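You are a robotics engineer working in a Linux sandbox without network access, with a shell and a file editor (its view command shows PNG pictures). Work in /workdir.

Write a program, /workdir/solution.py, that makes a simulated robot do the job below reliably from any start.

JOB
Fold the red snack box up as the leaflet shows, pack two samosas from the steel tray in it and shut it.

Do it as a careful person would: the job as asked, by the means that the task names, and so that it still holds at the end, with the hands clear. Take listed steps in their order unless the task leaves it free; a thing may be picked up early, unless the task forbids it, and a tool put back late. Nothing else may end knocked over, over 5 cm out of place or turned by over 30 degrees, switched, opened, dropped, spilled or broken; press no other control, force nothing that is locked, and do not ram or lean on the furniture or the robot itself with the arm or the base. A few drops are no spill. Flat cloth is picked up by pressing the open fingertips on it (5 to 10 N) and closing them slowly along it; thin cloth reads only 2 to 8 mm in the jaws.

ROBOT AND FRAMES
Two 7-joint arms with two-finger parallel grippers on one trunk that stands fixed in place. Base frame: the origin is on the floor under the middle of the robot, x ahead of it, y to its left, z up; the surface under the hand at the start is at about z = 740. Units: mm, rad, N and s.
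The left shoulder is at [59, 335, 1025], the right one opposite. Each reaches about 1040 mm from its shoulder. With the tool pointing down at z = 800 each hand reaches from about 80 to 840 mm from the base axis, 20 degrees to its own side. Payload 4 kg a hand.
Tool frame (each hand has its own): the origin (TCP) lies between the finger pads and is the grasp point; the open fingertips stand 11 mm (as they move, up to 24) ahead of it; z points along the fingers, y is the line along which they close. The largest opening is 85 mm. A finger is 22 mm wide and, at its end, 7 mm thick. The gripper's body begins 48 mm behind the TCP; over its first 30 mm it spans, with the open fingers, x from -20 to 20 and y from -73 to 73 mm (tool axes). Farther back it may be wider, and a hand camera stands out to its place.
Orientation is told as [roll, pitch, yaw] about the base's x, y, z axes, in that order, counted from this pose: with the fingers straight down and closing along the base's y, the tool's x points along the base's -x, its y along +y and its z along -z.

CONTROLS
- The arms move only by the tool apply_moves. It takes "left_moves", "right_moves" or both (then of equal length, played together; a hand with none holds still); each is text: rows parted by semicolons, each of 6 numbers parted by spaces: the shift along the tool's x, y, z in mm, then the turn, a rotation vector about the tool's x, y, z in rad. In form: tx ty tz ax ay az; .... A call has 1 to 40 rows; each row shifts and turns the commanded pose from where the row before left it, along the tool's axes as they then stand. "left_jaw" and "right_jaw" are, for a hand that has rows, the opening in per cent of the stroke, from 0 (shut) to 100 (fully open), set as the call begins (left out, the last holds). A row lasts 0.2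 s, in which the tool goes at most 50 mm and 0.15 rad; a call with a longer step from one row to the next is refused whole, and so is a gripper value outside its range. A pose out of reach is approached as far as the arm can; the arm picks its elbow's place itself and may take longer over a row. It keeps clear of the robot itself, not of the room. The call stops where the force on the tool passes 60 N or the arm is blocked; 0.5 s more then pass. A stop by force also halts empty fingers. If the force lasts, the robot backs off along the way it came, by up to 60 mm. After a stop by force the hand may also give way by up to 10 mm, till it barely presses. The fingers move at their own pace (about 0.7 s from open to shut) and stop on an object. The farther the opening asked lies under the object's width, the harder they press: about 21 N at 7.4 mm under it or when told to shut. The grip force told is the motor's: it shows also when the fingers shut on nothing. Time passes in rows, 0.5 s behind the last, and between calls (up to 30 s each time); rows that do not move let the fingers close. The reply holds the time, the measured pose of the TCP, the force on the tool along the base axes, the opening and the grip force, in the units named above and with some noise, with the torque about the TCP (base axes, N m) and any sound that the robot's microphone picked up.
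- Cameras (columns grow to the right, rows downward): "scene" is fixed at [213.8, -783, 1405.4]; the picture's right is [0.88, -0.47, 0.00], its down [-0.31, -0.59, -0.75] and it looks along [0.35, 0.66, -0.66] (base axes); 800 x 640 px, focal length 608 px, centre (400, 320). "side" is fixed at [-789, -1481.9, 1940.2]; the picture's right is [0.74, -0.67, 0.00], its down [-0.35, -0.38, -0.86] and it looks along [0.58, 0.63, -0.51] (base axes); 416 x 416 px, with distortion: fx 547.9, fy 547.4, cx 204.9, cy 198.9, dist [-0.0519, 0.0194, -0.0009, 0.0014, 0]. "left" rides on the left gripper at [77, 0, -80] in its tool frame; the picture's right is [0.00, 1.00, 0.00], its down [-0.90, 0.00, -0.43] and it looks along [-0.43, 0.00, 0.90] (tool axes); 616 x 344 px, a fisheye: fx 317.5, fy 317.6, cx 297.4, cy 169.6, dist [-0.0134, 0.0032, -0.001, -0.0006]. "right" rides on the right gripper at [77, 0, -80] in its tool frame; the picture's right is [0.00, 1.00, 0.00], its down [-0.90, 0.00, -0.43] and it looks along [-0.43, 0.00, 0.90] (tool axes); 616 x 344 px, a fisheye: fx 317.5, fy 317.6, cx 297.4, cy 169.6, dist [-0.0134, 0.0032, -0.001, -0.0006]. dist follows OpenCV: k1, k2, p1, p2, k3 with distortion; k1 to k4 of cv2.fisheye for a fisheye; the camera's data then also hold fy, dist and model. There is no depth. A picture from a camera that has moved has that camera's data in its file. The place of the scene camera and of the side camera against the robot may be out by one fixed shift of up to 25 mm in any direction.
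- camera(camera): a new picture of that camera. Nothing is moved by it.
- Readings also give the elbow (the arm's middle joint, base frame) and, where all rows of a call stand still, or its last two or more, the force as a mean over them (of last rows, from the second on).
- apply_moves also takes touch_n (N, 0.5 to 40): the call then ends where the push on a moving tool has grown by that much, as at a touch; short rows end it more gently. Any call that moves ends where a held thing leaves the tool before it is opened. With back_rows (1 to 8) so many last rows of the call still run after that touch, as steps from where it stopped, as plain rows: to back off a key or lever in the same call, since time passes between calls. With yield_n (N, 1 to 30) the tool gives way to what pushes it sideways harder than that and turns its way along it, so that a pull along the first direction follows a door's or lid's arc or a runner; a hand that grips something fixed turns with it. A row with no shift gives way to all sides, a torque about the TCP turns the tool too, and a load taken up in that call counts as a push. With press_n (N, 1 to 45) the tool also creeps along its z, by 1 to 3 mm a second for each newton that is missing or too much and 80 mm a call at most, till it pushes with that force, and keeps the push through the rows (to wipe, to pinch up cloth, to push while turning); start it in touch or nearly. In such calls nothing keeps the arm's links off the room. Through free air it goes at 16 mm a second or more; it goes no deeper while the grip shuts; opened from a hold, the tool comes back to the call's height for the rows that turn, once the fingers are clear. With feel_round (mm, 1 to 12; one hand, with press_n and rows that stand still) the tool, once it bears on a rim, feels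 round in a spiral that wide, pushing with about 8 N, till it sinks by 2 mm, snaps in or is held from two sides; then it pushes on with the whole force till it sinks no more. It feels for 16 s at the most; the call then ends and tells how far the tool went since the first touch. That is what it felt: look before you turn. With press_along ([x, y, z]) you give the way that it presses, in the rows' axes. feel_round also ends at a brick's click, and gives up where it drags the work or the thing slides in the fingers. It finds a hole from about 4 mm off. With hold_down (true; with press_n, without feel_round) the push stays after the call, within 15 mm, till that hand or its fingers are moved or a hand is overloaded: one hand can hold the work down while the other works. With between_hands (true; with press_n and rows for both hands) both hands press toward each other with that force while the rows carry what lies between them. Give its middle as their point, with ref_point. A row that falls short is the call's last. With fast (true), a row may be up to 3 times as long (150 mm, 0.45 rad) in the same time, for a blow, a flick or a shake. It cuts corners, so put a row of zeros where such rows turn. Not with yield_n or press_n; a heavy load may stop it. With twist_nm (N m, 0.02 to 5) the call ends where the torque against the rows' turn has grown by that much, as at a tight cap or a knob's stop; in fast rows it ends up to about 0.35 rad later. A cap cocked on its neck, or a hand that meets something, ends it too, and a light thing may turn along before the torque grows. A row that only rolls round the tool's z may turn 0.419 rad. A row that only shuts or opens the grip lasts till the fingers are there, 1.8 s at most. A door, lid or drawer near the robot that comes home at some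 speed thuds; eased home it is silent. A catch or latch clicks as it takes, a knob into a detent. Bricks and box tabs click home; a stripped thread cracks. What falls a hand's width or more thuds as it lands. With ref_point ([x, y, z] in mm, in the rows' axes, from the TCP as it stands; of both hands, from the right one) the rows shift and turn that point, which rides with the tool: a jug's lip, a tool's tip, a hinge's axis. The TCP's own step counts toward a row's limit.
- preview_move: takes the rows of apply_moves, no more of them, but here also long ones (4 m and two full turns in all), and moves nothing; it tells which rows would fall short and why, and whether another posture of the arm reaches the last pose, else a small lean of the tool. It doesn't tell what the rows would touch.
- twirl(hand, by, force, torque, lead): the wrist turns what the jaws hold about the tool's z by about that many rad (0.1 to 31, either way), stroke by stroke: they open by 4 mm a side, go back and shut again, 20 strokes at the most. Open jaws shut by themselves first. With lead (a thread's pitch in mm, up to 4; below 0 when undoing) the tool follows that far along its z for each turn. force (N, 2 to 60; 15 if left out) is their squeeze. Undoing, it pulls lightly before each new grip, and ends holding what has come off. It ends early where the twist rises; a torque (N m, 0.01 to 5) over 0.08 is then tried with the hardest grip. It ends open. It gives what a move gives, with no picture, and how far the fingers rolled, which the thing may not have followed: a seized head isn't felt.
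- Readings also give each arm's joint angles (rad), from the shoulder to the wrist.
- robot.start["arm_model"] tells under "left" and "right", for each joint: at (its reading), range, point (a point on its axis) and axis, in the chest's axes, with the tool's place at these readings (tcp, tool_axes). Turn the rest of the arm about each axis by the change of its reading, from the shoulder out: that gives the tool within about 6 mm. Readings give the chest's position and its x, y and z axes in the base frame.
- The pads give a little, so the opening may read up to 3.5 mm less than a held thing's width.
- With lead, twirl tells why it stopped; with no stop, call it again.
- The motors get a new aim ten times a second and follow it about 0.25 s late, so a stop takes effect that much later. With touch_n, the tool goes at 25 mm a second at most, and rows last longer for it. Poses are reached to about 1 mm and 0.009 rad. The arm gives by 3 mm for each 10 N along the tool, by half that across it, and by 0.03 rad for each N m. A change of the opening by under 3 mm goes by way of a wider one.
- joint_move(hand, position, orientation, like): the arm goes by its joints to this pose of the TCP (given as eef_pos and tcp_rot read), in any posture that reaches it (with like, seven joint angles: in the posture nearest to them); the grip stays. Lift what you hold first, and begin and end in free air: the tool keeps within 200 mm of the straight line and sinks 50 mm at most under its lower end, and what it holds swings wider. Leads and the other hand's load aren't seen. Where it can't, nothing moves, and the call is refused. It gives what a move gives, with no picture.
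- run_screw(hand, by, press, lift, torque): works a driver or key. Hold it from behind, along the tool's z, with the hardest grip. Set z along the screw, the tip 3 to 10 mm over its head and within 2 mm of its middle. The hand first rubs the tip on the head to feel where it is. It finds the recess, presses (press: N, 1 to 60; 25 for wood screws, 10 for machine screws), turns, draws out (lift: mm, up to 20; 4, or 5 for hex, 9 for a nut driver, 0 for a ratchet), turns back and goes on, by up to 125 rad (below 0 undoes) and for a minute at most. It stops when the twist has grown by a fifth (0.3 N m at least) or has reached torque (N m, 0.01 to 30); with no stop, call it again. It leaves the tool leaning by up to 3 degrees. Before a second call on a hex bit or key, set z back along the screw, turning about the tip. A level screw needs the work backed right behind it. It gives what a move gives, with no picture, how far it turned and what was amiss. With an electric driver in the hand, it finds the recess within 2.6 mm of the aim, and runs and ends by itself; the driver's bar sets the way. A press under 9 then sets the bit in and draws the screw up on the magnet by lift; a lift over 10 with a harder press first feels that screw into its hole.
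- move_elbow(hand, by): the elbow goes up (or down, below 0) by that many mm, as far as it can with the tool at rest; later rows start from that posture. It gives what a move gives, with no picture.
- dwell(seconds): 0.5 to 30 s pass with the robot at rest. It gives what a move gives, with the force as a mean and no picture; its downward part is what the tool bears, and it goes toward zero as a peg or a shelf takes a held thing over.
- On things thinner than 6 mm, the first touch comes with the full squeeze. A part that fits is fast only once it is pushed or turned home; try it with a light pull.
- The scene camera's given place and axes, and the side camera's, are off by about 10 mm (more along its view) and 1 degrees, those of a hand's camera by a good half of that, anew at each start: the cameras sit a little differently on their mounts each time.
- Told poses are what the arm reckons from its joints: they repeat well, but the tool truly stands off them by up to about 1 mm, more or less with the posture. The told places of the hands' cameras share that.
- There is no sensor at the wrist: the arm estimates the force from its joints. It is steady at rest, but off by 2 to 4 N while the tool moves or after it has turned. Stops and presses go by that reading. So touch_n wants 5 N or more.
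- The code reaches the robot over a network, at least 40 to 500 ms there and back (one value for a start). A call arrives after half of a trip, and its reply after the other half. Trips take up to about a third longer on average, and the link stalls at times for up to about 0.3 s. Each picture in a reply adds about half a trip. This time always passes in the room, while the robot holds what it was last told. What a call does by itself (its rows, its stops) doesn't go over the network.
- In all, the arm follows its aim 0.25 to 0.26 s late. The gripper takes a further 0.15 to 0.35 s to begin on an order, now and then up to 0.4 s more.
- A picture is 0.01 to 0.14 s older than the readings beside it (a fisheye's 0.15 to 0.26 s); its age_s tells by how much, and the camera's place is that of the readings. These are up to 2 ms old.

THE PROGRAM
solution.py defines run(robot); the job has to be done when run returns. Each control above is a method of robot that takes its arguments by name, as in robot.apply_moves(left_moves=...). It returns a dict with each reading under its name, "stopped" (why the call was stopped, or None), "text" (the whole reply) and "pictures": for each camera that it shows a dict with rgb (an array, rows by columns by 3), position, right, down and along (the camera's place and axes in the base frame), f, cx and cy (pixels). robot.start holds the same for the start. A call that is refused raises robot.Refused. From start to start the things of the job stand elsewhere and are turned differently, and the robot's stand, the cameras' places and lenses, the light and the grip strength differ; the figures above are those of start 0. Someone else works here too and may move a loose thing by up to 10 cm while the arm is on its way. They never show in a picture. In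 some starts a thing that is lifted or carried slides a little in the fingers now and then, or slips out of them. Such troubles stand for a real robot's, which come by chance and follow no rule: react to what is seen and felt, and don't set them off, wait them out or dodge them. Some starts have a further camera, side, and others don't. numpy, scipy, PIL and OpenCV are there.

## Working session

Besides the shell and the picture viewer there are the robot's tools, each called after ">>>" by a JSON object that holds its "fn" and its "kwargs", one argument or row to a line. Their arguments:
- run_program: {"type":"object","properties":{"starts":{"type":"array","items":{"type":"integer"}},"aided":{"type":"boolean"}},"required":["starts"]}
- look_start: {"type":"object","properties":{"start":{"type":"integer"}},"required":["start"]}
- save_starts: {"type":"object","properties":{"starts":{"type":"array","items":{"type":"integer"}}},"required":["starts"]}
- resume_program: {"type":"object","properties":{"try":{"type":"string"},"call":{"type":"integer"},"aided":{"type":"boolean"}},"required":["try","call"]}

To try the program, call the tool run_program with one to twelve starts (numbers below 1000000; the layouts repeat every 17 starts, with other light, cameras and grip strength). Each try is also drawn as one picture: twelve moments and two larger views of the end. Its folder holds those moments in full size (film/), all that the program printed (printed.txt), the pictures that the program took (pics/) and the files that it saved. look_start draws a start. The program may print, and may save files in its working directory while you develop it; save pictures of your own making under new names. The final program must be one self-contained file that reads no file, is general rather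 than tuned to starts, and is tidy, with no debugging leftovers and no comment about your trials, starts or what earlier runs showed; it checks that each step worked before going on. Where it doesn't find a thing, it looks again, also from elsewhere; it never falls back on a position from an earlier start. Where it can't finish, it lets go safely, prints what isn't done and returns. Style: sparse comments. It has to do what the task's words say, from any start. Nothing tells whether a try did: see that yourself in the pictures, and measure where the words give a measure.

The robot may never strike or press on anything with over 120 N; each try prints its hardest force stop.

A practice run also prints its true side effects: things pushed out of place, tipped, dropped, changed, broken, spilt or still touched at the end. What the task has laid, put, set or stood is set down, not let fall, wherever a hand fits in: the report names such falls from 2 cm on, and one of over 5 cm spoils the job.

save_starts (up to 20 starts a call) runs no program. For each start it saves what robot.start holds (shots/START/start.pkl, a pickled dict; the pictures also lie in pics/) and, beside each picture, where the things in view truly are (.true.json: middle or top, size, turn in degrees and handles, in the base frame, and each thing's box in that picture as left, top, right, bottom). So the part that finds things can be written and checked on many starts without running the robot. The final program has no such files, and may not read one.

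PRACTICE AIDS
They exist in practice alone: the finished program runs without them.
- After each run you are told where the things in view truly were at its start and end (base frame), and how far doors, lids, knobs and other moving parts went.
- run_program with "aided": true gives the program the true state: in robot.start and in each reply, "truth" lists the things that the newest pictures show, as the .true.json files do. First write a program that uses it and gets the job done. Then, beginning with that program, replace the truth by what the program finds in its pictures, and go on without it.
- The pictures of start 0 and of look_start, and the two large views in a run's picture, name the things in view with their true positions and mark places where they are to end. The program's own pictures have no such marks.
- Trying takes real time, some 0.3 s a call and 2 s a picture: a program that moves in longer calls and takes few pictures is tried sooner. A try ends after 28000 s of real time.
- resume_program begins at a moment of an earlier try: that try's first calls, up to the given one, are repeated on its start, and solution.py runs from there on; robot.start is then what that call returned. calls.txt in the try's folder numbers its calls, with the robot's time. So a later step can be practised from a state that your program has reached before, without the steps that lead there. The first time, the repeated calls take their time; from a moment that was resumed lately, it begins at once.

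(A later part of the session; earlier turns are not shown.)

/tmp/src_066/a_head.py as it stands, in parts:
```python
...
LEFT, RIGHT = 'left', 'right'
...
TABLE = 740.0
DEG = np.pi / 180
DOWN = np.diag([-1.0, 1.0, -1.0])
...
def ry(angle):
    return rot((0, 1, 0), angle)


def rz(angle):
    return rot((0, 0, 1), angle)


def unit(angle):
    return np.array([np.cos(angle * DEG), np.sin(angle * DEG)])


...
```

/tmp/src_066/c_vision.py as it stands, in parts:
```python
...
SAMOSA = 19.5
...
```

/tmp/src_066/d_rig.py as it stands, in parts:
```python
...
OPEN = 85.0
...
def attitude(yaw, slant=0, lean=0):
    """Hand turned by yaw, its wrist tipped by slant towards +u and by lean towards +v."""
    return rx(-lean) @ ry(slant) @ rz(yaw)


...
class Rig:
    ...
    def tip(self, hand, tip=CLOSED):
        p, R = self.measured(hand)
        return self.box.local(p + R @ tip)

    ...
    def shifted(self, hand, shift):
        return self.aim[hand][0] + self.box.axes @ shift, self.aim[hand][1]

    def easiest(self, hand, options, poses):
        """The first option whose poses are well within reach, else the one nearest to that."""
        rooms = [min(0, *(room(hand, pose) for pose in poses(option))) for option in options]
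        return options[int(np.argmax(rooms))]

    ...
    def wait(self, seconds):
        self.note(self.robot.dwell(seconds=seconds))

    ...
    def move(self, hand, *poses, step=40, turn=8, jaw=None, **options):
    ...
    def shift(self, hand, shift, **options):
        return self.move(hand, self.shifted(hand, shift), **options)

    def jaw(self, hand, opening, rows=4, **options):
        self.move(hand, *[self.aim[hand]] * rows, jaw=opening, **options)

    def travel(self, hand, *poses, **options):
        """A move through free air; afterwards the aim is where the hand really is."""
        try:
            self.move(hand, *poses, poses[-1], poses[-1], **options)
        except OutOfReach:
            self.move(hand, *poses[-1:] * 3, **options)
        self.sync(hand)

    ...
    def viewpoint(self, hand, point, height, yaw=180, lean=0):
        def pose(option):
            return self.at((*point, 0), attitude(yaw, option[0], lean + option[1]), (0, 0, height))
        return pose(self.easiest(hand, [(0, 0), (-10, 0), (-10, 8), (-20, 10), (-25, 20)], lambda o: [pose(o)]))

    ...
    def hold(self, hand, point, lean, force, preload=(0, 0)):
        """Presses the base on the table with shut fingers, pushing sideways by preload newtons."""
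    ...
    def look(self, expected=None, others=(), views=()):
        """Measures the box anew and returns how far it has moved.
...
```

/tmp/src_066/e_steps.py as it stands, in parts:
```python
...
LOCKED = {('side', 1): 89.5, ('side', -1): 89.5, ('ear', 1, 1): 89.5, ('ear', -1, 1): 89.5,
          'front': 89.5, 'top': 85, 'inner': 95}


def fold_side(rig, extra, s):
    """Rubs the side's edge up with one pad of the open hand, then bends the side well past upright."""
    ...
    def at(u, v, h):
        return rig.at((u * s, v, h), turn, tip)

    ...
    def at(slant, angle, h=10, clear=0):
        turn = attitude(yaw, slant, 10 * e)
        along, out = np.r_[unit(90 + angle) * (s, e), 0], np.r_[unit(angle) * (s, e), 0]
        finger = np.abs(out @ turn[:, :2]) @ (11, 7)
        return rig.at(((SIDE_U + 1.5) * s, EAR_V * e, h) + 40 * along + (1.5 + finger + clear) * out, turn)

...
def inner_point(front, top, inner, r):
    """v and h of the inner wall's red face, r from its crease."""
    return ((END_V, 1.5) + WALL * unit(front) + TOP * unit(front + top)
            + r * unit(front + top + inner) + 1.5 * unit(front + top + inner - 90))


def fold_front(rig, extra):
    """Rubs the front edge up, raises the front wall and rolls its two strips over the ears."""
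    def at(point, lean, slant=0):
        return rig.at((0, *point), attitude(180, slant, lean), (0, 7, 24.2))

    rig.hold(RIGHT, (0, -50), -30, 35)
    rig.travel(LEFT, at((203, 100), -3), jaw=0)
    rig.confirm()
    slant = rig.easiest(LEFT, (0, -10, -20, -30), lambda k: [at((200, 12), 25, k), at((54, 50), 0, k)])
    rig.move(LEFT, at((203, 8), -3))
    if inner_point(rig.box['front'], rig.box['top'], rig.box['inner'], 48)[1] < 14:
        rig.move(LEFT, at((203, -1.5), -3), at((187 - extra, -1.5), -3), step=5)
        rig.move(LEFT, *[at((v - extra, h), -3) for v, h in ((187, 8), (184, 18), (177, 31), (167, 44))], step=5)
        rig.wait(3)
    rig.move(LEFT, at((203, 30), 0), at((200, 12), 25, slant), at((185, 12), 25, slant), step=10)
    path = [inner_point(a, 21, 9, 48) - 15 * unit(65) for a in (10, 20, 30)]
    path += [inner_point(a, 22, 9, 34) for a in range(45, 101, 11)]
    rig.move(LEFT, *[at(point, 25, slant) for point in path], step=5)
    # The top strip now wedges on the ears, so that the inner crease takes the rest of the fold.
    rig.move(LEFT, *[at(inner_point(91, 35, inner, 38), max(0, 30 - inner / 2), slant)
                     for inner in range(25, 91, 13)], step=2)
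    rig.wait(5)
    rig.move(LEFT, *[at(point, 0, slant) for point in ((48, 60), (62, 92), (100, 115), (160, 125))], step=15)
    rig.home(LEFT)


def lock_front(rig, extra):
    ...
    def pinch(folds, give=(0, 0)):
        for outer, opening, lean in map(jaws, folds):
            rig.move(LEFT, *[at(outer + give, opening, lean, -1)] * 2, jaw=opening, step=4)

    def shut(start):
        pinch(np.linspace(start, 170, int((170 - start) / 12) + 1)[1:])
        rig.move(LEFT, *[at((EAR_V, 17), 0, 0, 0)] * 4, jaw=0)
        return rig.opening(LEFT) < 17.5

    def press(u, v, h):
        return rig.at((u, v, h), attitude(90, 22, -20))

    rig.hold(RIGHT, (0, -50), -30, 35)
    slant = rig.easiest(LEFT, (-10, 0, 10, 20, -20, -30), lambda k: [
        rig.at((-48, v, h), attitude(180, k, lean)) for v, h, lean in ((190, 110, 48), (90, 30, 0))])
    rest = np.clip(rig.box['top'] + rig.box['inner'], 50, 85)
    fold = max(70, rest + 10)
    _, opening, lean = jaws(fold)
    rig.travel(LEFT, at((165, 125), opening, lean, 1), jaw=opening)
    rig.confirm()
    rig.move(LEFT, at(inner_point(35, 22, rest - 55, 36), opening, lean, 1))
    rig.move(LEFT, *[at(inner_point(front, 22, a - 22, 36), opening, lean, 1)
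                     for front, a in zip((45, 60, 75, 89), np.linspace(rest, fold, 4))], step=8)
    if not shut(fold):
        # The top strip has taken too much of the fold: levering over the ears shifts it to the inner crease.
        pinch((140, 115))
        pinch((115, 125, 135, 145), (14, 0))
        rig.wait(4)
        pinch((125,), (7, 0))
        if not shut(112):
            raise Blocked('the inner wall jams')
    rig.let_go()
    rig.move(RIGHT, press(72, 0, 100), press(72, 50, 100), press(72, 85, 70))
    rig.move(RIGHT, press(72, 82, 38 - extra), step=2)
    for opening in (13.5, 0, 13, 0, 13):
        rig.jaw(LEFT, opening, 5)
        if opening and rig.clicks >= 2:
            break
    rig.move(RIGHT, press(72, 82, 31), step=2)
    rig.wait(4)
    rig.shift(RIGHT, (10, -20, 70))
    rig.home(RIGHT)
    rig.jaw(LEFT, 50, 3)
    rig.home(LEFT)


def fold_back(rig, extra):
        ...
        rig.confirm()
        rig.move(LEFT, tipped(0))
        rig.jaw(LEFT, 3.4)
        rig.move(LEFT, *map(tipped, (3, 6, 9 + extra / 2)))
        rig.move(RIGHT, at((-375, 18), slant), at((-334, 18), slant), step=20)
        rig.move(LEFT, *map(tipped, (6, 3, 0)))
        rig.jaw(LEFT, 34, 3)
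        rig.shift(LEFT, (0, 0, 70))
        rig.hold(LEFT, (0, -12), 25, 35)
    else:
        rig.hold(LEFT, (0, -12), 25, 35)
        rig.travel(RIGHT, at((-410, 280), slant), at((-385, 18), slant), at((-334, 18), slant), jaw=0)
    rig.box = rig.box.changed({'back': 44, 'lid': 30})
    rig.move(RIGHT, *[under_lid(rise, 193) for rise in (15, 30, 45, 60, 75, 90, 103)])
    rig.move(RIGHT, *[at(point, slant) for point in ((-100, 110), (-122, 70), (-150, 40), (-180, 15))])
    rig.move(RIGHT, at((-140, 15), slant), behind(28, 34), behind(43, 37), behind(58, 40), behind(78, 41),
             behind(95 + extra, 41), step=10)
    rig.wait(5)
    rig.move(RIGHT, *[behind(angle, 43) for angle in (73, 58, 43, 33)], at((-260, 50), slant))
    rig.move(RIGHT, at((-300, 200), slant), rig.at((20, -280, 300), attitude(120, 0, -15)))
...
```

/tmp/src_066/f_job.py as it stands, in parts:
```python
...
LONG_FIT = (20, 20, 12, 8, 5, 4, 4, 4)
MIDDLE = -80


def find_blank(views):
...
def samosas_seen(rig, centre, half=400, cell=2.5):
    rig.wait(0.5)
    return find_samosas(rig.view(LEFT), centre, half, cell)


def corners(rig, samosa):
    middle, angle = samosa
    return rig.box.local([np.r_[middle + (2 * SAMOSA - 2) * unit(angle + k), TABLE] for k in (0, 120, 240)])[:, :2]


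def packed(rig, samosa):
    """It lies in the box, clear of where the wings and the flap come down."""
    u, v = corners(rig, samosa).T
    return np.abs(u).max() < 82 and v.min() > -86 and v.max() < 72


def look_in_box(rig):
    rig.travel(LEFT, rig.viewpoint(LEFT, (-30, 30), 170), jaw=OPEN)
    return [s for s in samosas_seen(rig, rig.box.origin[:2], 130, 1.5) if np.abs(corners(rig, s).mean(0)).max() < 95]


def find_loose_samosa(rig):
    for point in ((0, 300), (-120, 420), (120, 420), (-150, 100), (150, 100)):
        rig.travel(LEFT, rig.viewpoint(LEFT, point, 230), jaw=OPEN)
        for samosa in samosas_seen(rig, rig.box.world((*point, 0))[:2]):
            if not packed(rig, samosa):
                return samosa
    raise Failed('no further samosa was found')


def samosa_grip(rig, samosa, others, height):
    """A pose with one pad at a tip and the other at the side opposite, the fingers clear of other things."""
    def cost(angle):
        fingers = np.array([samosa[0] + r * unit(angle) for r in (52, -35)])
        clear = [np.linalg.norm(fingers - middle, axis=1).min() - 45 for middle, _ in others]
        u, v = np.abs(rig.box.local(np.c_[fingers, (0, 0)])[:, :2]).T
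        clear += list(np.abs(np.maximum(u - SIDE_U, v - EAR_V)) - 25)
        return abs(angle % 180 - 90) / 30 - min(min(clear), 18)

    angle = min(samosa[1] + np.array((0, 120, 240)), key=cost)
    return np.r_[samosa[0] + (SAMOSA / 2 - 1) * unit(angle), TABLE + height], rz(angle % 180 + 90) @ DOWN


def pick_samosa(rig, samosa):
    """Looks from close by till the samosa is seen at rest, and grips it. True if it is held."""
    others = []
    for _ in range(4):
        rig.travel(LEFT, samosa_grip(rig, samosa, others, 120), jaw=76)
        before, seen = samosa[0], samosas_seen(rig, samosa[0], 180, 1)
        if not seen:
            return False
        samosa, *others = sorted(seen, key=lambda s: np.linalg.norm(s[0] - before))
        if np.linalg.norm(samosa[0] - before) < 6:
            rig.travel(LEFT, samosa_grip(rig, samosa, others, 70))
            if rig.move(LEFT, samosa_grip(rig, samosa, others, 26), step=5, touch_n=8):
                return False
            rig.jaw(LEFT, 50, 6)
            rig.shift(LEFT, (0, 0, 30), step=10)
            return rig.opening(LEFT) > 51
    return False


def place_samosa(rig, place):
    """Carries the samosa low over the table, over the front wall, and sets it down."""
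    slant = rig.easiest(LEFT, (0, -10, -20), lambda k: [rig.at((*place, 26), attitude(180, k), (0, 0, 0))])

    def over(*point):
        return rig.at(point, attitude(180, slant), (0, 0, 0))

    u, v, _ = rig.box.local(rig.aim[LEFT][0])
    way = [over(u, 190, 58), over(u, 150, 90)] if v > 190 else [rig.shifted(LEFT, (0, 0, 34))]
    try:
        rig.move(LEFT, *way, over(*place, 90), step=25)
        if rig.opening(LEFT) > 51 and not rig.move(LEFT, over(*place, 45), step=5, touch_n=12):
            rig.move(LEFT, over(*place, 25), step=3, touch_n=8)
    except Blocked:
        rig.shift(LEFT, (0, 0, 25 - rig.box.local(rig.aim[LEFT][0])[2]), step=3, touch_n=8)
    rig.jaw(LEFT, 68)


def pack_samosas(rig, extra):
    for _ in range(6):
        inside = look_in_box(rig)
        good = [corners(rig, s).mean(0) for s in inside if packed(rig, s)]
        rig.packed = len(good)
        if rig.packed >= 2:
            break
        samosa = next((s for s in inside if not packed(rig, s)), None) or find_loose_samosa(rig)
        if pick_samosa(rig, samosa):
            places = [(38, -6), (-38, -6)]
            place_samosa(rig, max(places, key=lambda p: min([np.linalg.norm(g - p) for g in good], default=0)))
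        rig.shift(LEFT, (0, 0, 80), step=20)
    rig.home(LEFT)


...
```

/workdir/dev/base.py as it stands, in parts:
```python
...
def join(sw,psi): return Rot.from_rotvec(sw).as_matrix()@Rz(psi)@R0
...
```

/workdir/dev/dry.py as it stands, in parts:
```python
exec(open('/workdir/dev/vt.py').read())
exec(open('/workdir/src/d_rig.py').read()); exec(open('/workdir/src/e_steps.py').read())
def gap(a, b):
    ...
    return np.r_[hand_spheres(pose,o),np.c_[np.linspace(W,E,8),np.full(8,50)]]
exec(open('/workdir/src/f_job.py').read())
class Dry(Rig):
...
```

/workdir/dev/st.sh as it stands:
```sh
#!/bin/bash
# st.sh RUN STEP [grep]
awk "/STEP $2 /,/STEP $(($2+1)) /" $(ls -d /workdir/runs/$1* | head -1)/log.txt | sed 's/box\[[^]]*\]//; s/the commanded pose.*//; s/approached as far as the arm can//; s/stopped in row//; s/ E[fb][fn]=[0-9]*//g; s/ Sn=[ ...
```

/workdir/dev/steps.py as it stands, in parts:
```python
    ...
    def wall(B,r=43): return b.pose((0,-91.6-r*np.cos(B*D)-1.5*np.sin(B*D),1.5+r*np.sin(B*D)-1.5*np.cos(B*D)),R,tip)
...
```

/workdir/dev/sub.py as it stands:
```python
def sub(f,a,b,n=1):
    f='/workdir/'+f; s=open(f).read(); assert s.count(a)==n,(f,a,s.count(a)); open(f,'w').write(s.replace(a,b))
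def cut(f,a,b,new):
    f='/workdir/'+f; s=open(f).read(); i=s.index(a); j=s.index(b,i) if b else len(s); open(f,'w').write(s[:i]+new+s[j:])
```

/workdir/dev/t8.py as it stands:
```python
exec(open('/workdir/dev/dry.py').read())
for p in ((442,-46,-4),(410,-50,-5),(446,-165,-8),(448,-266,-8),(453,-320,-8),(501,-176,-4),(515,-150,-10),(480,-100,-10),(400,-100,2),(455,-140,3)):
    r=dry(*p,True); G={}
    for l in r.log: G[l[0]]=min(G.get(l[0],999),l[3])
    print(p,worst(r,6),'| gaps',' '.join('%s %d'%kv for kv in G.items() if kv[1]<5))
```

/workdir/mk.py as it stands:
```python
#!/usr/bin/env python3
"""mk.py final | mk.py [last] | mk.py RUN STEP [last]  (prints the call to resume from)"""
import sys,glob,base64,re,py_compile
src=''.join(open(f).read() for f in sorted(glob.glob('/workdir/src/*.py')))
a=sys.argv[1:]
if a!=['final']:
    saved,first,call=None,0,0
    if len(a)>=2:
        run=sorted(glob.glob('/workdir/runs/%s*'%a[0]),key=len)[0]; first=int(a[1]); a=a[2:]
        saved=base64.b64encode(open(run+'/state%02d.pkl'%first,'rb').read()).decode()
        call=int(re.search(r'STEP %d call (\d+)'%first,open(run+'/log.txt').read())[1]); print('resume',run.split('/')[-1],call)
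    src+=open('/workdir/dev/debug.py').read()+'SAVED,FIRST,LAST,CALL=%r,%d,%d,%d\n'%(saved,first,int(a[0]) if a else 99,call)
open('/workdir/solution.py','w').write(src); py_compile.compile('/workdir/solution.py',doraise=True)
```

```bash
cd /workdir && cat > /tmp/e1.py <<'EOF'
exec(open('/workdir/dev/sub.py').read())
# pack
sub('src/f_job.py','''def look_in_box(rig):
    rig.travel(LEFT, rig.viewpoint(LEFT, (-30, 30), 170), jaw=OPEN)
    return [s for s in samosas_seen(rig, rig.box.origin[:2], 130, 1.5) if np.abs(corners(rig, s).mean(0)).max() < 95]
''','''def in_box(rig, samosa):
    return np.abs(corners(rig, samosa).mean(0)).max() < 95


def look_in_box(rig):
    rig.travel(LEFT, rig.viewpoint(LEFT, (-30, 30), 170), jaw=OPEN)
    return [s for s in samosas_seen(rig, rig.box.origin[:2], 130, 1.5) if in_box(rig, s)]
''')
sub('src/f_job.py','''            if not packed(rig, samosa):
                return samosa''','''            if not in_box(rig, samosa):
                return samosa''')
sub('src/f_job.py','''    angle = min(samosa[1] + np.array((0, 120, 240)), key=cost)
    return np.r_[samosa[0] + (SAMOSA / 2 - 1) * unit(angle), TABLE + height], rz(angle % 180 + 90) @ DOWN
''','''    def pose(tilt, h):
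        R = rz(angle % 180 + 90) @ ry(tilt) @ DOWN
        return np.r_[samosa[0] + (SAMOSA / 2 - 1) * unit(angle), TABLE + h] - R @ PADS, R

    angle = min(samosa[1] + np.array((0, 120, 240)), key=cost)
    return pose(rig.easiest(LEFT, (0, 10, -10, 20, -20), lambda k: [pose(k, 12), pose(k, 106)]), height)
''')
sub('src/f_job.py','samosa_grip(rig, samosa, others, 120)','samosa_grip(rig, samosa, others, 106)')
sub('src/f_job.py','samosa_grip(rig, samosa, others, 70)','samosa_grip(rig, samosa, others, 56)')
sub('src/f_job.py','samosa_grip(rig, samosa, others, 26)','samosa_grip(rig, samosa, others, 12)')
sub('src/f_job.py','MIDDLE = -80\n','MIDDLE = -80\nPADS = (0, 0, 14)\n')
cut('src/f_job.py','def place_samosa','def pack_samosas','''def place_samosa(rig, place):
    """Carries the samosa low over the table, over the front wall, and sets it down."""
    slant = rig.easiest(LEFT, (0, -10, -20), lambda k: [rig.at((*place, 12), attitude(180, k), PADS)])

    def over(*point):
        return rig.at(point, attitude(180, slant), PADS)

    u, v, _ = rig.tip(LEFT, PADS)
    way = [over(u, 190, 44), over(u, 150, 76)] if v > 190 else [rig.shifted(LEFT, (0, 0, 34))]
    try:
        rig.move(LEFT, *way, over(*place, 76), step=25)
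        if rig.opening(LEFT) > 51 and not rig.move(LEFT, over(*place, 31), step=5, touch_n=12):
            rig.move(LEFT, over(*place, 11), step=3, touch_n=8)
    except Blocked:
        rig.shift(LEFT, (0, 0, 11 - rig.tip(LEFT, PADS)[2]), step=3, touch_n=8)
    rig.jaw(LEFT, 68)


''')
# back wall
sub('src/e_steps.py','''        rig.hold(LEFT, (0, -12), 25, 35)
    else:''','''        rig.hold(LEFT, (0, -12), 25, 35)
        rig.look({'lid': 4})
        rig.move(RIGHT, at((-334, 18), slant), step=5)
    else:''')
# lock
sub('src/e_steps.py','''        pinch(np.linspace(start, 170, int((170 - start) / 12) + 1)[1:])
''','''        pinch([fold for fold in FOLDS if fold > start])
''')
sub('src/e_steps.py','''    fold = max(70, rest + 10)
''','''    fold = next(fold for fold in FOLDS if fold >= rest + 5)
''')
sub('src/e_steps.py','''        pinch((140, 115))
        pinch((115, 125, 135, 145), (14, 0))
        rig.wait(4)
        pinch((125,), (7, 0))
        if not shut(112):''','''        pinch((137, 114))
        pinch((114, 126, 137, 147), (14, 0))
        rig.wait(4)
        pinch((126,), (7, 0))
        if not shut(114):''')
sub('src/e_steps.py','''    rig.move(RIGHT, press(72, 82, 38 - extra), step=2)
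    for opening in (13.5, 0, 13, 0, 13):
        rig.jaw(LEFT, opening, 5)
        if opening and rig.clicks >= 2:
            break
''','''    for height in (38, 38, 38, 42, 46, 35, 40):
        rig.move(RIGHT, press(72, 82, height - extra), step=2)
        rig.jaw(LEFT, 13.3, 5)
        if rig.clicks >= 2:
            break
        rig.jaw(LEFT, 0, 5)
''')
sub('src/e_steps.py',"""'front': 89.5, 'top': 85, 'inner': 95}
""","""'front': 89.5, 'top': 85, 'inner': 95}
# Stages of pinching the front strips, so far apart that the jaws never go by way of a wider opening.
FOLDS = (70, 88, 102, 114, 126, 137, 147, 156, 164, 171)
""")
# front
sub('src/e_steps.py','''    path += [inner_point(a, 22, 9, 34) for a in range(45, 101, 11)]
    rig.move(LEFT, *[at(point, 25, slant) for point in path], step=5)
''','''    path += [inner_point(a, 22, 9, 34) for a in (45, 56)]
    rig.move(LEFT, *[at(point, 25, slant) for point in path], step=5)
    rig.wait(2)
    # The fingers do not slide on the card, so they are set anew, farther down the inner wall.
    path = [*path[-2::-1], (192, 30), (184, 34), (165, 35)]
    path += [inner_point(a, 22, 9, r) for a, r in ((20, 28), (35, 28), (50, 28), (65, 30), (80, 32), (91, 33), (100, 34))]
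    rig.move(LEFT, *[at(point, 25, slant) for point in path], step=5)
''')
EOF
python3 /tmp/e1.py && python3 - <<'EOF'
import glob
src=''.join(open(f).read() for f in sorted(glob.glob('/workdir/src/*.py')))
exec(src)
for a in (10,20,30): print(inner_point(a,21,9,48)-15*unit(65))
for a in (45,56): print(inner_point(a,22,9,34))
for a,r in ((20, 28), (35, 28), (50, 28), (65, 30), (80, 32), (91, 33), (100, 34)): print(a,inner_point(a,22,9,r))
for fold in FOLDS:
    top = np.interp(fold, (70, 120, 170), (22, 25, 45))
    outer = np.array((93.5, np.interp(fold, (70, 110, 170), (31, 28, 18))))
    v, h = inner_point(89, top, fold - top, 36) - outer
    print(fold, round(np.hypot(v,h),1), round(np.arctan2(h,-v)/DEG))
EOF
cat dev/debug.py; ls runs | tail -30
```

```text
[177.0793583   29.62114141]
[168.44056157  44.93152347]
[157.27438762  58.50919511]
[138.58599199  75.03483713]
[123.69161858  82.64914499]
20 [161.48501312  43.62518148]
35 [148.2009398   60.27737309]
50 [131.05960597  72.92398386]
65 [111.02010827  82.69221196]
80 [88.62755746 86.81910915]
91 [71.87259684 85.53243614]
100 [58.31384568 82.16652122]
70 54.3 48
88 49.9 38
102 45.4 30
114 41.0 24
126 36.4 19
137 31.6 15
147 26.8 11
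156 22.1 9
164 17.7 8
171 13.7 9


# ================= dev only
import pickle as _pk, base64 as _b64, traceback as _tb
np.set_printoptions(precision=1, suppress=True, linewidth=200)
_TN={'left side':('side',1),'right side':('side',-1),'left front ear':('ear',1,1),'right front ear':('ear',-1,1),'left back ear':('ear',1,-1),'right back ear':('ear',-1,-1),'front wall':'front','wall top':'top','inner wall':'inner','back wall':'back','lid':'lid','left lid wing':('wing',1),'right lid wing':('wing',-1),'lid flap':'flap'}
_SH=dict(zip(_TN.values(),'Sf Sn Eff Efn Ebf Ebn F T I B Lid Wf Wn Tk'.split()))
_GEO={'back wall':(0,-91.6),'front wall':(0,91.6),'left side':(96.5,0),'right side':(-96.5,0)}
class _G: n=0; truth={}; other=[]; views=[]; log=None; looks=0; rig=None; pose=None
def _out(*a):
    _G.log.write(' '.join(map(str,a))+'\n'); _G.log.flush()
def _take(r):
    if 'truth' not in r: return
    T={t['name'][14:]:t for t in r['truth'] if t['name'].startswith('red snack')}
    _G.other=[t for t in r['truth'] if not t['name'].startswith('red snack')]
    for k,t in T.items():
        if k in _TN: _G.truth[_TN[k]]=t['now']
    if '' in T:
        A=np.array([(0,0)]+[_GEO[k] for k in _GEO if k in T],float); P=np.array([T['']['centre'][:2]]+[T[k]['pivot'][:2] for k in _GEO if k in T],float)
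        a=A-A.mean(0);p=P-P.mean(0)
        th=np.arctan2((a[:,0]*p[:,1]-a[:,1]*p[:,0]).sum(),(a*p).sum())/DEG if len(A)>2 else T['']['yaw']%360-180
        _G.pose=np.r_[P.mean(0)-rz(th)[:2,:2]@A.mean(0),th]; _G.tilt=T['']['tilt']
class _Proxy:
    def __init__(s,r): s.r=r; s.start=r.start; s.Refused=r.Refused; _take(r.start)
    def __getattr__(s,k):
        def f(**kw):
            _G.n+=1; old=dict(_G.truth); r=getattr(s.r,k)(**kw); _take(r); g=_G.rig
            msg=[l[:160] for l in r['text'].split('\n') if not l.startswith(('t:','left_','right_','chest','left joints','right joints','taken','stops so far')) and 'as much as was asked' not in l]
            if k!='camera' and g.box is not None:
                h=LEFT if 'left_moves' in kw or kw.get('hand')==LEFT else RIGHT if 'right_moves' in kw or kw.get('hand')==RIGHT else _G.hand
                _G.hand=h; p,R=tool_pose(r,h); fr=_tb.extract_stack(); who=[x for x in fr if x.name not in ('f','play','move','shift','jaw','travel','wait','note','<lambda>')][-1]
                ch=' '.join('%s=%.0f'%(_SH[q],v) for q,v in _G.truth.items() if abs(v-old.get(q,0))>0.7)
                d='' if _G.pose is None else 'box%s%s'%(np.r_[g.box.local(np.r_[_G.pose[:2],0])[:2],_G.pose[2]-g.box['turn']],' tilt%s'%_G.tilt if _G.tilt else '')
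                _out('  #%d %s:%d %s%s F%s o%.0f'%(_G.n,who.name,who.lineno,h[0],g.box.local(p+R@(0,0,tip_length(r[h+'_opening']))).round(),(np.array(r[h+'_contact_force'])@g.box.axes).round(),r[h+'_opening']),ch,d,*msg,k if k=='joint_move' else '')
            elif msg: _out('  #%d'%_G.n,*msg)
            return r
        return f
_G.hand=RIGHT
def _report(rig,tag):
    b=rig.box; s='LOOK #%d %s'%(_G.n,tag)
    if _G.pose is not None: s+=' err%s'%(b.values[:3]-_G.pose)
    s+=' '+' '.join('%s=%.0f%s'%(_SH[k],b[k],'(%.0f)'%_G.truth[k] if k in _G.truth and abs(_G.truth[k]-b[k])>2.5 else '') for k in _SH if abs(b[k])>3 or abs(_G.truth.get(k,0))>3)
    if rig.fit: s+=' sup %.2f/%d'%rig.fit.support()
    _out(s)
_view=Rig.view
def _v(s,c):
    v=_view(s,c); _G.views.append((c,v.picture,{k:x for k,x in s.reading.items() if k not in('pictures','truth','arm_model')})); return v
Rig.view=_v
def _dump(rig,**kw):
    _pk.dump(dict(views=_G.views,mounts=rig.mounts,box=rig.box.values,truth=dict(_G.truth),pose=_G.pose,other=_G.other,**kw),open('look%03d.pkl'%_G.n,'wb')); _G.views=[]
_look=Rig.look
def _l(s,expected=None,others=(),views=()):
    before=s.box.values
    try: return _look(s,expected,others,views)
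    finally: _dump(s,before=before,expected=expected,others=others); _report(s,'*' if expected else '')
Rig.look=_l
_survey=survey
def survey(rig):
    try: return _survey(rig)
    finally: _dump(rig); _report(rig,'survey %s'%rig.box.values[:3]); _out(rig.mounts)
_handy=best_push
def best_push(box,c):
    p=_handy(box,c); q=pushed(box,p[None]); _out('PLACE',box.values[:3],p,q[0],c(np.r_[box.values[None,:3],q])); return p
_seen=samosas_seen
def samosas_seen(rig,*a,**k):
    r=_seen(rig,*a,**k); _dump(rig,args=a)
    _out('SAMOSAS #%d'%_G.n,[(p,q) for p,q in r],'true',[(np.array(t['centre'])+np.r_[8.6*unit(t['yaw']-90),0],(t['yaw']+90)%120,t['tilt']) for t in _G.other if t['name']=='samosa']); return r
_retreat=retreat
def retreat(rig):
    _out('RETREAT',_tb.format_exc().strip().split('\n')[-1]); print('retreat at',_G.n); _retreat(rig)
_perform=perform
def perform(rig,e):
    k=[x.name for x in plan()].index(e.name)
    if k<FIRST: return
    if k>LAST: return
    _pk.dump({q:(v.values if q=='box' else v) for q,v in vars(rig).items() if q not in('robot','fit','reading')},open('state%02d.pkl'%k,'wb'))
    _out('STEP %d call %d %s t=%.0f'%(k,_G.n,e.name,rig.reading['t']))
    def wrapped(*a):
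        if a[-1]: _out('RETRY',k); print('retry',e.name,a[1:])
        return e.act(*a)
    _perform(rig,e._replace(act=wrapped))
_init=Rig.__init__
def _i(s,robot):
    if 'left_eef_pos' not in robot.start: robot.start=robot.dwell(seconds=0.5)
    _init(s,robot); _G.rig=s
    if SAVED:
        vars(s).update(_pk.loads(_b64.b64decode(SAVED))); s.box=Box(s.box)
Rig.__init__=_i
_run=run
def run(robot):
    global survey,make_room
    _G.log=open('log.txt','w'); _G.n=CALL; p=_Proxy(robot); _G.rig=type('x',(),dict(box=None))
    if SAVED: survey=make_room=lambda *a:None
    _run(p); _out('END',_G.n,{_SH[k]:v for k,v in _G.truth.items()})
060_start7
060_start8
060_start9
061_start0
061_start15
061_start16
061_start22
061_start30
061_start6
061_start8
061_start9
062_start6
063_start16
063_start30
063_start6
063_start8
064_start6
065_start6
066_start103
066_start121
066_start139
066_start157
066_start175
066_start194
066_start214
066_start232
066_start250
066_start268
066_start286
066_start305
```

```bash
cd /workdir && python3 dev/t8.py; for s in 157 214 250 103 305; do echo == $s; dev/st.sh 066_start$s 6 110 | grep -E 'fold_front|LOOK' ; done; ./mk.py 7
```

```text
(442, -46, -4)  | gaps 
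(410, -50, -5) bend_near_wing.R -7 | gaps 
(446, -165, -8)  | gaps 
(448, -266, -8) raise_near_side.R -1 | gaps 
(453, -320, -8) raise_near_side.R -1 | gaps 
(501, -176, -4)  | gaps 
(515, -150, -10)  | gaps 
(480, -100, -10)  | gaps 
(400, -100, 2)  | gaps 
(455, -140, 3)  | gaps 
== 157
175 fold_front:818 l[  0. 209.  99.] F[-0.  0. -1.] o0   
LOOK #178  err[ 1.1 -1.3  0.6] Sf=78 sup 0.74/177
179 fold_front:821 l[ -0. 210.   8.] F[ 0.  2. -1.] o0   
180 fold_front:823 l[ -1. 202.  -0.] F[-1. 10.  2.] o0   
181 fold_front:824 l[ -0. 179.  45.] F[-1.  8.  3.] o0 I=15 T=38 F=2  
182 fold_front:825 l[ -1. 178.  46.] F[-1.  7.  3.] o0 T=40  
183 fold_front:826 l[ -0. 199.  11.] F[-2. 14.  4.] o0 I=3 T=18 F=-0  
184 fold_front:829 l[-0. 65. 82.] F[-1.  2.  1.] o0 I=13 T=45 F=83 Sf=77  
185 fold_front:831 l[ 1. 60. 40.] F[ 0. -3.  4.] o0 I=35 T=84 F=87 Sf=88  
186 fold_front:833 l[ 1. 60. 39.] F[ 1. -3.  3.] o0 I=34 T=87  
187 fold_front:834 l[ -1. 167. 127.] F[ 1. -0. -1.] o0 I=17 T=49 F=50 Sf=81  
LOOK #194 * err[ 1.  -1.5  0.5] Sf=81(81) F=49 T=35(49) I=32(17) sup 0.83/312
== 214
162 fold_front:818 l[ -0. 210. 100.] F[-1. -2.  0.] o0   
LOOK #165  err[ 0.8 -0.9  0.2] Sf=78(94) sup 0.86/189
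166 fold_front:821 l[  1. 210.   8.] F[-1. -3.  0.] o0   
167 fold_front:823 l[  0. 201.  -0.] F[-1.  9.  4.] o0   
168 fold_front:824 l[  1. 178.  44.] F[-2.  4.  3.] o0 F=5 T=37 I=14  
169 fold_front:825 l[  1. 177.  45.] F[-1.  3.  2.] o0 T=38  
170 fold_front:826 l[  0. 196.   9.] F[-1.  8.  2.] o0 F=-0 T=16 I=0  
171 fold_front:829 l[ 0. 65. 81.] F[ 0. -0.  2.] o0 Sf=77 F=85 T=44 I=10  
172 fold_front:831 l[ 1. 59. 40.] F[ 1. -5.  5.] o0 Sf=89 F=87 T=94 I=24  
173 fold_front:833 l[ 0. 59. 39.] F[ 1. -5.  4.] o0 T=94  
174 fold_front:834 l[  0. 167. 127.] F[-1. -1.  0.] o0 Sf=81 F=50 T=54 I=10  
LOOK #181 * err[ 0.8 -0.3 -0. ] Sf=82(81)(94) F=50 T=34(54) I=31(10) sup 0.80/295
== 250
162 fold_front:818 l[  0. 210. 100.] F[-1. -0. -1.] o0   
LOOK #165  err[-1.4 -0.8 -0.2] Sf=78(93) sup 0.90/185
166 fold_front:821 l[  0. 210.   8.] F[-1.  1. -1.] o0   
167 fold_front:823 l[ -0. 201.  -0.] F[-0. 10.  5.] o0   
168 fold_front:824 l[  0. 178.  44.] F[ 1.  7. -0.] o0 I=14 F=5 T=37  
169 fold_front:825 l[  0. 177.  44.] F[ 2.  6. -0.] o0 F=4 T=39  
170 fold_front:826 l[ -1. 199.   9.] F[-2. 12.  2.] o0 I=1 F=-0 T=18  
171 fold_front:829 l[-0. 65. 82.] F[1. 2. 2.] o0 Sf=77 I=10 F=86 T=42  
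172 fold_front:831 l[ 0. 59. 40.] F[ 1. -6.  4.] o0 Sf=89 I=27 T=91  
173 fold_front:833 l[ 0. 60. 39.] F[ 1. -6.  3.] o0 T=93  
174 fold_front:834 l[  0. 167. 126.] F[ 0. -0. -1.] o0 Sf=82 I=12 F=50 T=53  
LOOK #181 * err[-1.2 -0.3 -0.1] Sf=81(81)(93) F=50 T=34(53) I=33(12) sup 0.80/295
== 103
162 fold_front:818 l[ -1. 210. 100.] F[-0.  0.  1.] o0   
LOOK #165  err[ 1.  -1.7  0.3] Sf=79(92) sup 0.84/200
166 fold_front:821 l[  1. 210.   8.] F[1. 1. 2.] o0   
167 fold_front:823 l[  1. 201.  -0.] F[-2. 12.  6.] o0   
168 fold_front:824 l[  1. 178.  45.] F[-0. 10.  3.] o0 F=5 T=37 I=15  
169 fold_front:825 l[  1. 178.  45.] F[-0.  9.  2.] o0 T=38  
170 fold_front:826 l[  1. 199.  10.] F[-2. 14.  6.] o0 F=-0 T=18 I=3  
171 fold_front:829 l[-1. 65. 81.] F[-2.  2.  4.] o0 Sf=78 F=88 T=38 I=12  
172 fold_front:831 l[ 0. 59. 44.] F[-2.  1. 14.] o0 Sf=83 F=91 T=30 I=88  
173 fold_front:833 l[ 0. 61. 39.] F[-0.  0.  7.] o0 Sf=84 T=36 I=93  
174 fold_front:834 l[ -1. 167. 127.] F[-0.  1. -0.] o0 Sf=81 F=51 T=20 I=53  
LOOK #181 * err[ 1.2 -0.9  0.1] Sf=82(82)(92) F=50 T=42(20) I=26(53) sup 0.81/297
== 305
162 fold_front:818 l[ -1. 211. 101.] F[-1. -1. -1.] o0   
LOOK #165  err[-1.  -1.1 -0.6] Sf=80(93) sup 0.88/215
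166 fold_front:821 l[  0. 211.   8.] F[-2. -0. -2.] o0   
167 fold_front:823 l[  1. 201.   0.] F[-2. 10.  6.] o0   
168 fold_front:824 l[  1. 178.  44.] F[-1.  6.  3.] o0 F=4 I=16 T=37  
169 fold_front:825 l[  1. 178.  44.] F[-1.  6.  2.] o0 T=38  
170 fold_front:826 l[  0. 199.   9.] F[-2. 10.  3.] o0 F=-0 I=4 T=18  
171 fold_front:829 l[ 0. 65. 81.] F[-2.  1.  1.] o0 Sf=78 F=90 I=11 T=35  
172 fold_front:831 l[ 1. 57. 50.] F[-4. -1. 24.] o0 Sf=82 F=91 I=75 T=28  
173 fold_front:833 l[ 0. 61. 38.] F[-1. -2.  5.] o0 Sf=85 F=90 I=86 T=45  
174 fold_front:834 l[  0. 167. 127.] F[-1. -1. -1.] o0 Sf=82 F=52 I=48 T=23  
LOOK #181 * err[-1.  -0.9 -0.5] Sf=82(81)(93) F=50 T=20(23) I=50 sup 0.81/317
```

```bash
cd /workdir && ./mk.py && python3 -c "print([(s,s%17) for s in (157,214,250,305,175,340,363,382,400,423,430,446)])"
```

```text
[(157, 4), (214, 10), (250, 12), (305, 16), (175, 5), (340, 0), (363, 6), (382, 8), (400, 9), (423, 15), (430, 5), (446, 4)]
```

>>> {"fn": "run_program", "kwargs": {
  "starts": [157,214,250,305,175,340,363,382,400,423],
  "aided": true
}}

```text
start 157: the program ran to its end; ended at 872 s after 437 calls; force stops 0; side effects: none; picture: runs/067_start157/film.png
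truly, at the start (base frame, mm): red snack box middle [457.0, -39.0, 741.0], turned 167.0 degrees; samosa middle [464.0, 284.0, 753.0], turned -56.0 degrees; red snack box inside top [456.0, -41.0, 743.0], turned 167.0 degrees; samosa middle [527.0, 339.0, 753.0], turned 144.0 degrees; steel tray middle [494.0, 312.0, 745.0], turned 132.0 degrees; red snack box right side middle [339.0, -13.0, 741.0], turned to 0.0 degrees (shut 90.0, open 0.0); red snack box inner wall middle [494.0, 128.0, 741.0], turned to 0.0 degrees (shut 90.0, open 0.0); red snack box right back ear middle [314.0, -126.0, 741.0], turned to 0.0 degrees (shut 90.0, open 0.0); red snack box wall top middle [488.0, 102.0, 741.0], turned to -0.0 degrees (shut 90.0, open 0.0); red snack box back wall middle [432.0, -153.0, 741.0], turned to -0.0 degrees (shut 90.0, open 0.0); red snack box right front ear middle [364.0, 102.0, 741.0], turned to -0.0 degrees (shut 90.0, open 0.0); red snack box front wall middle [482.0, 74.0, 741.0], turned to -0.0 degrees (shut 90.0, open 0.0); red snack box left side middle [575.0, -65.0, 741.0], turned to 0.0 degrees (shut 90.0, open 0.0); red snack box right lid wing middle [298.0, -240.0, 741.0], turned to 0.0 degrees (shut 90.0, open 0.0); red snack box left front ear middle [600.0, 49.0, 741.0], turned to -0.0 degrees (shut 90.0, open 0.0); red snack box left back ear middle [550.0, -178.0, 741.0], turned to 0.0 degrees (shut 90.0, open 0.0)
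truly, at the end (base frame, mm): red snack box middle [460.0, -30.0, 741.0], turned 177.0 degrees; samosa middle [492.0, -50.0, 752.0], turned 116.0 degrees; red snack box inside top [460.0, -31.0, 743.0], turned 177.0 degrees; samosa middle [431.0, -24.0, 752.0], turned -64.0 degrees; red snack box wall top middle [465.0, 59.0, 791.0], turned to 87.9 degrees (shut 90.0, open 0.0); red snack box right front ear middle [398.0, 63.0, 766.0], turned to 89.6 degrees (shut 90.0, open 0.0); red snack box front wall middle [466.0, 62.0, 766.0], turned to 89.4 degrees (shut 90.0, open 0.0); red snack box lid flap middle [465.0, 51.0, 768.0], turned to 86.6 degrees (shut 90.0, open 0.0); red snack box inner wall middle [465.0, 55.0, 767.0], turned to 91.3 degrees (shut 90.0, open 0.0); red snack box lid middle [460.0, -37.0, 789.0], turned to 93.1 degrees (shut 90.0, open 0.0); red snack box back wall middle [455.0, -122.0, 766.0], turned to 87.5 degrees (shut 90.0, open 0.0); red snack box right back ear middle [386.0, -114.0, 766.0], turned to 89.4 degrees (shut 90.0, open 0.0); red snack box left front ear middle [533.0, 55.0, 766.0], turned to 89.6 degrees (shut 90.0, open 0.0); red snack box right lid wing middle [372.0, -29.0, 771.0], turned to 100.8 degrees (shut 90.0, open 0.0); red snack box right side middle [364.0, -24.0, 766.0], turned to 89.3 degrees (shut 90.0, open 0.0); red snack box left back ear middle [524.0, -122.0, 766.0], turned to 89.5 degrees (shut 90.0, open 0.0)
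truly, parts that move: red snack box right side turns from 90 (shut) to 0 (open) degrees: 0 at the start, 0 to 140.9 on the way, 89.3 at the end; red snack box inner wall turns from 90 (shut) to 0 (open) degrees: 0 at the start, 0 to 120.5 on the way, 91.3 at the end; red snack box right back ear turns from 90 (shut) to 0 (open) degrees: 0 at the start, -13.2 to 152.8 on the way, 89.4 at the end; red snack box wall top turns from 90 (shut) to 0 (open) degrees: -0 at the start, -0 to 91.1 on the way, 87.9 at the end; red snack box back wall turns from 90 (shut) to 0 (open) degrees: -0 at the start, -2.2 to 90.5 on the way, 87.5 at the end; red snack box right front ear turns from 90 (shut) to 0 (open) degrees: -0 at the start, -13.2 to 136.1 on the way, 89.6 at the end; red snack box front wall turns from 90 (shut) to 0 (open) degrees: -0 at the start, -0.1 to 91.4 on the way, 89.4 at the end; red snack box left side turns from 90 (shut) to 0 (open) degrees: 0 at the start, 0 to 137.7 on the way, 89.3 at the end
The box is folded, holds two samosas and is shut.

start 214: the program ran to its end; ended at 721 s after 360 calls; force stops 0; side effects: none; picture: runs/067_start214/film.png
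truly, at the start (base frame, mm): red snack box middle [538.0, -154.0, 741.0], turned 141.0 degrees; samosa middle [449.0, 198.0, 753.0], turned -63.0 degrees; red snack box inside top [537.0, -155.0, 743.0], turned 141.0 degrees; samosa middle [517.0, 246.0, 753.0], turned 137.0 degrees; red snack box back wall middle [465.0, -245.0, 741.0], turned to -0.0 degrees (shut 90.0, open 0.0); red snack box right side middle [443.0, -78.0, 741.0], turned to 0.0 degrees (shut 90.0, open 0.0); red snack box left side middle [633.0, -230.0, 741.0], turned to 0.0 degrees (shut 90.0, open 0.0); red snack box front wall middle [611.0, -63.0, 741.0], turned to -0.0 degrees (shut 90.0, open 0.0); red snack box right back ear middle [371.0, -169.0, 741.0], turned to 0.0 degrees (shut 90.0, open 0.0); red snack box left back ear middle [560.0, -320.0, 741.0], turned to 0.0 degrees (shut 90.0, open 0.0); red snack box wall top middle [628.0, -41.0, 741.0], turned to -0.0 degrees (shut 90.0, open 0.0); red snack box right front ear middle [517.0, 13.0, 741.0], turned to -0.0 degrees (shut 90.0, open 0.0); red snack box left front ear middle [706.0, -138.0, 741.0], turned to -0.0 degrees (shut 90.0, open 0.0); red snack box inner wall middle [645.0, -20.0, 741.0], turned to -0.0 degrees (shut 90.0, open 0.0); red snack box lid middle [396.0, -331.0, 741.0], turned to 0.0 degrees (shut 90.0, open 0.0); steel tray middle [481.0, 223.0, 745.0], turned 125.0 degrees
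truly, at the end (base frame, mm): red snack box middle [466.0, -117.0, 741.0], turned 179.0 degrees; samosa middle [449.0, 198.0, 753.0], turned -63.0 degrees; red snack box inside top [466.0, -118.0, 743.0], turned 179.0 degrees; samosa middle [517.0, 246.0, 753.0], turned 137.0 degrees; red snack box wall top middle [467.0, -28.0, 791.0], turned to 88.5 degrees (shut 90.0, open 0.0); red snack box left front ear middle [535.0, -29.0, 766.0], turned to 89.6 degrees (shut 90.0, open 0.0); red snack box left back ear middle [534.0, -207.0, 766.0], turned to 87.5 degrees (shut 90.0, open 0.0); red snack box front wall middle [467.0, -25.0, 766.0], turned to 89.4 degrees (shut 90.0, open 0.0); red snack box inner wall middle [467.0, -32.0, 767.0], turned to 90.6 degrees (shut 90.0, open 0.0); red snack box back wall middle [464.0, -233.0, 742.0], turned to 0.1 degrees (shut 90.0, open 0.0); red snack box lid middle [462.0, -344.0, 742.0], turned to -0.1 degrees (shut 90.0, open 0.0); red snack box left lid wing middle [573.0, -349.0, 742.0], turned to 0.3 degrees (shut 90.0, open 0.0); red snack box right front ear middle [400.0, -27.0, 766.0], turned to 89.6 degrees (shut 90.0, open 0.0); red snack box right back ear middle [395.0, -201.0, 766.0], turned to 94.6 degrees (shut 90.0, open 0.0); red snack box left side middle [563.0, -118.0, 766.0], turned to 89.6 degrees (shut 90.0, open 0.0); red snack box lid flap middle [460.0, -450.0, 742.0], turned to 0.6 degrees (shut 90.0, open 0.0)
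truly, parts that move: red snack box back wall turns from 90 (shut) to 0 (open) degrees: -0 at the start, -2.3 to 5 on the way, 0.1 at the end; red snack box right side turns from 90 (shut) to 0 (open) degrees: 0 at the start, 0 to 141 on the way, 89.6 at the end; red snack box left side turns from 90 (shut) to 0 (open) degrees: 0 at the start, -0.1 to 138 on the way, 89.6 at the end; red snack box front wall turns from 90 (shut) to 0 (open) degrees: -0 at the start, -0.1 to 89.9 on the way, 89.4 at the end; red snack box right back ear turns from 90 (shut) to 0 (open) degrees: 0 at the start, -13.4 to 162.3 on the way, 94.6 at the end; red snack box left back ear turns from 90 (shut) to 0 (open) degrees: 0 at the start, -7 to 151.3 on the way, 87.5 at the end; red snack box wall top turns from 90 (shut) to 0 (open) degrees: -0 at the start, -0 to 94.8 on the way, 88.5 at the end; red snack box right front ear turns from 90 (shut) to 0 (open) degrees: -0 at the start, -13.4 to 133.7 on the way, 89.6 at the end
retreat at 251
retry raise the back wall (3,)
retreat at 282
retry raise the back wall (6,)
retreat at 313
retry raise the back wall (6,)
retreat at 344
retreat at 356
Stopped: could not raise the back wall. Not done: raise the back wall, bend the far wing, bend the near wing, crease the near wing, crease the far wing, bend the flap, pack two samosas, shut the lid.

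start 250: the program ran to its end; ended at 935 s after 425 calls; force stops 0; side effects: none; picture: runs/067_start250/film.png
truly, at the start (base frame, mm): red snack box middle [404.0, -208.0, 741.0], turned 178.0 degrees; samosa middle [395.0, 133.0, 753.0], turned 48.0 degrees; red snack box inside top [404.0, -210.0, 743.0], turned 178.0 degrees; samosa middle [327.0, 180.0, 753.0], turned -112.0 degrees; red snack box left back ear middle [522.0, -327.0, 741.0], turned to 0.0 degrees (shut 90.0, open 0.0); red snack box left side middle [525.0, -211.0, 741.0], turned to 0.0 degrees (shut 90.0, open 0.0); leaflet middle [694.0, -152.0, 873.0], turned -90.0 degrees; steel tray middle [361.0, 155.0, 745.0], turned -124.0 degrees; red baby t-shirt middle [673.0, 267.0, 760.0], its own corners (two of the hem, then the upper outer ends) [[629.0, 288.0, 741.0], [661.0, 284.0, 742.0], [611.0, 297.0, 743.0], [704.0, 213.0, 741.0]], the middle of its top edge [681.0, 336.0, 742.0], 28% lying open; red snack box back wall middle [401.0, -324.0, 741.0], turned to -0.0 degrees (shut 90.0, open 0.0); red snack box left lid wing middle [508.0, -441.0, 741.0], turned to 0.0 degrees (shut 90.0, open 0.0); red snack box left front ear middle [528.0, -94.0, 741.0], turned to -0.0 degrees (shut 90.0, open 0.0); red snack box lid middle [397.0, -435.0, 741.0], turned to 0.0 degrees (shut 90.0, open 0.0); red snack box inner wall middle [409.0, -36.0, 741.0], turned to 0.0 degrees (shut 90.0, open 0.0); red snack box front wall middle [407.0, -92.0, 741.0], turned to -0.0 degrees (shut 90.0, open 0.0); red snack box wall top middle [408.0, -64.0, 741.0], turned to -0.0 degrees (shut 90.0, open 0.0)
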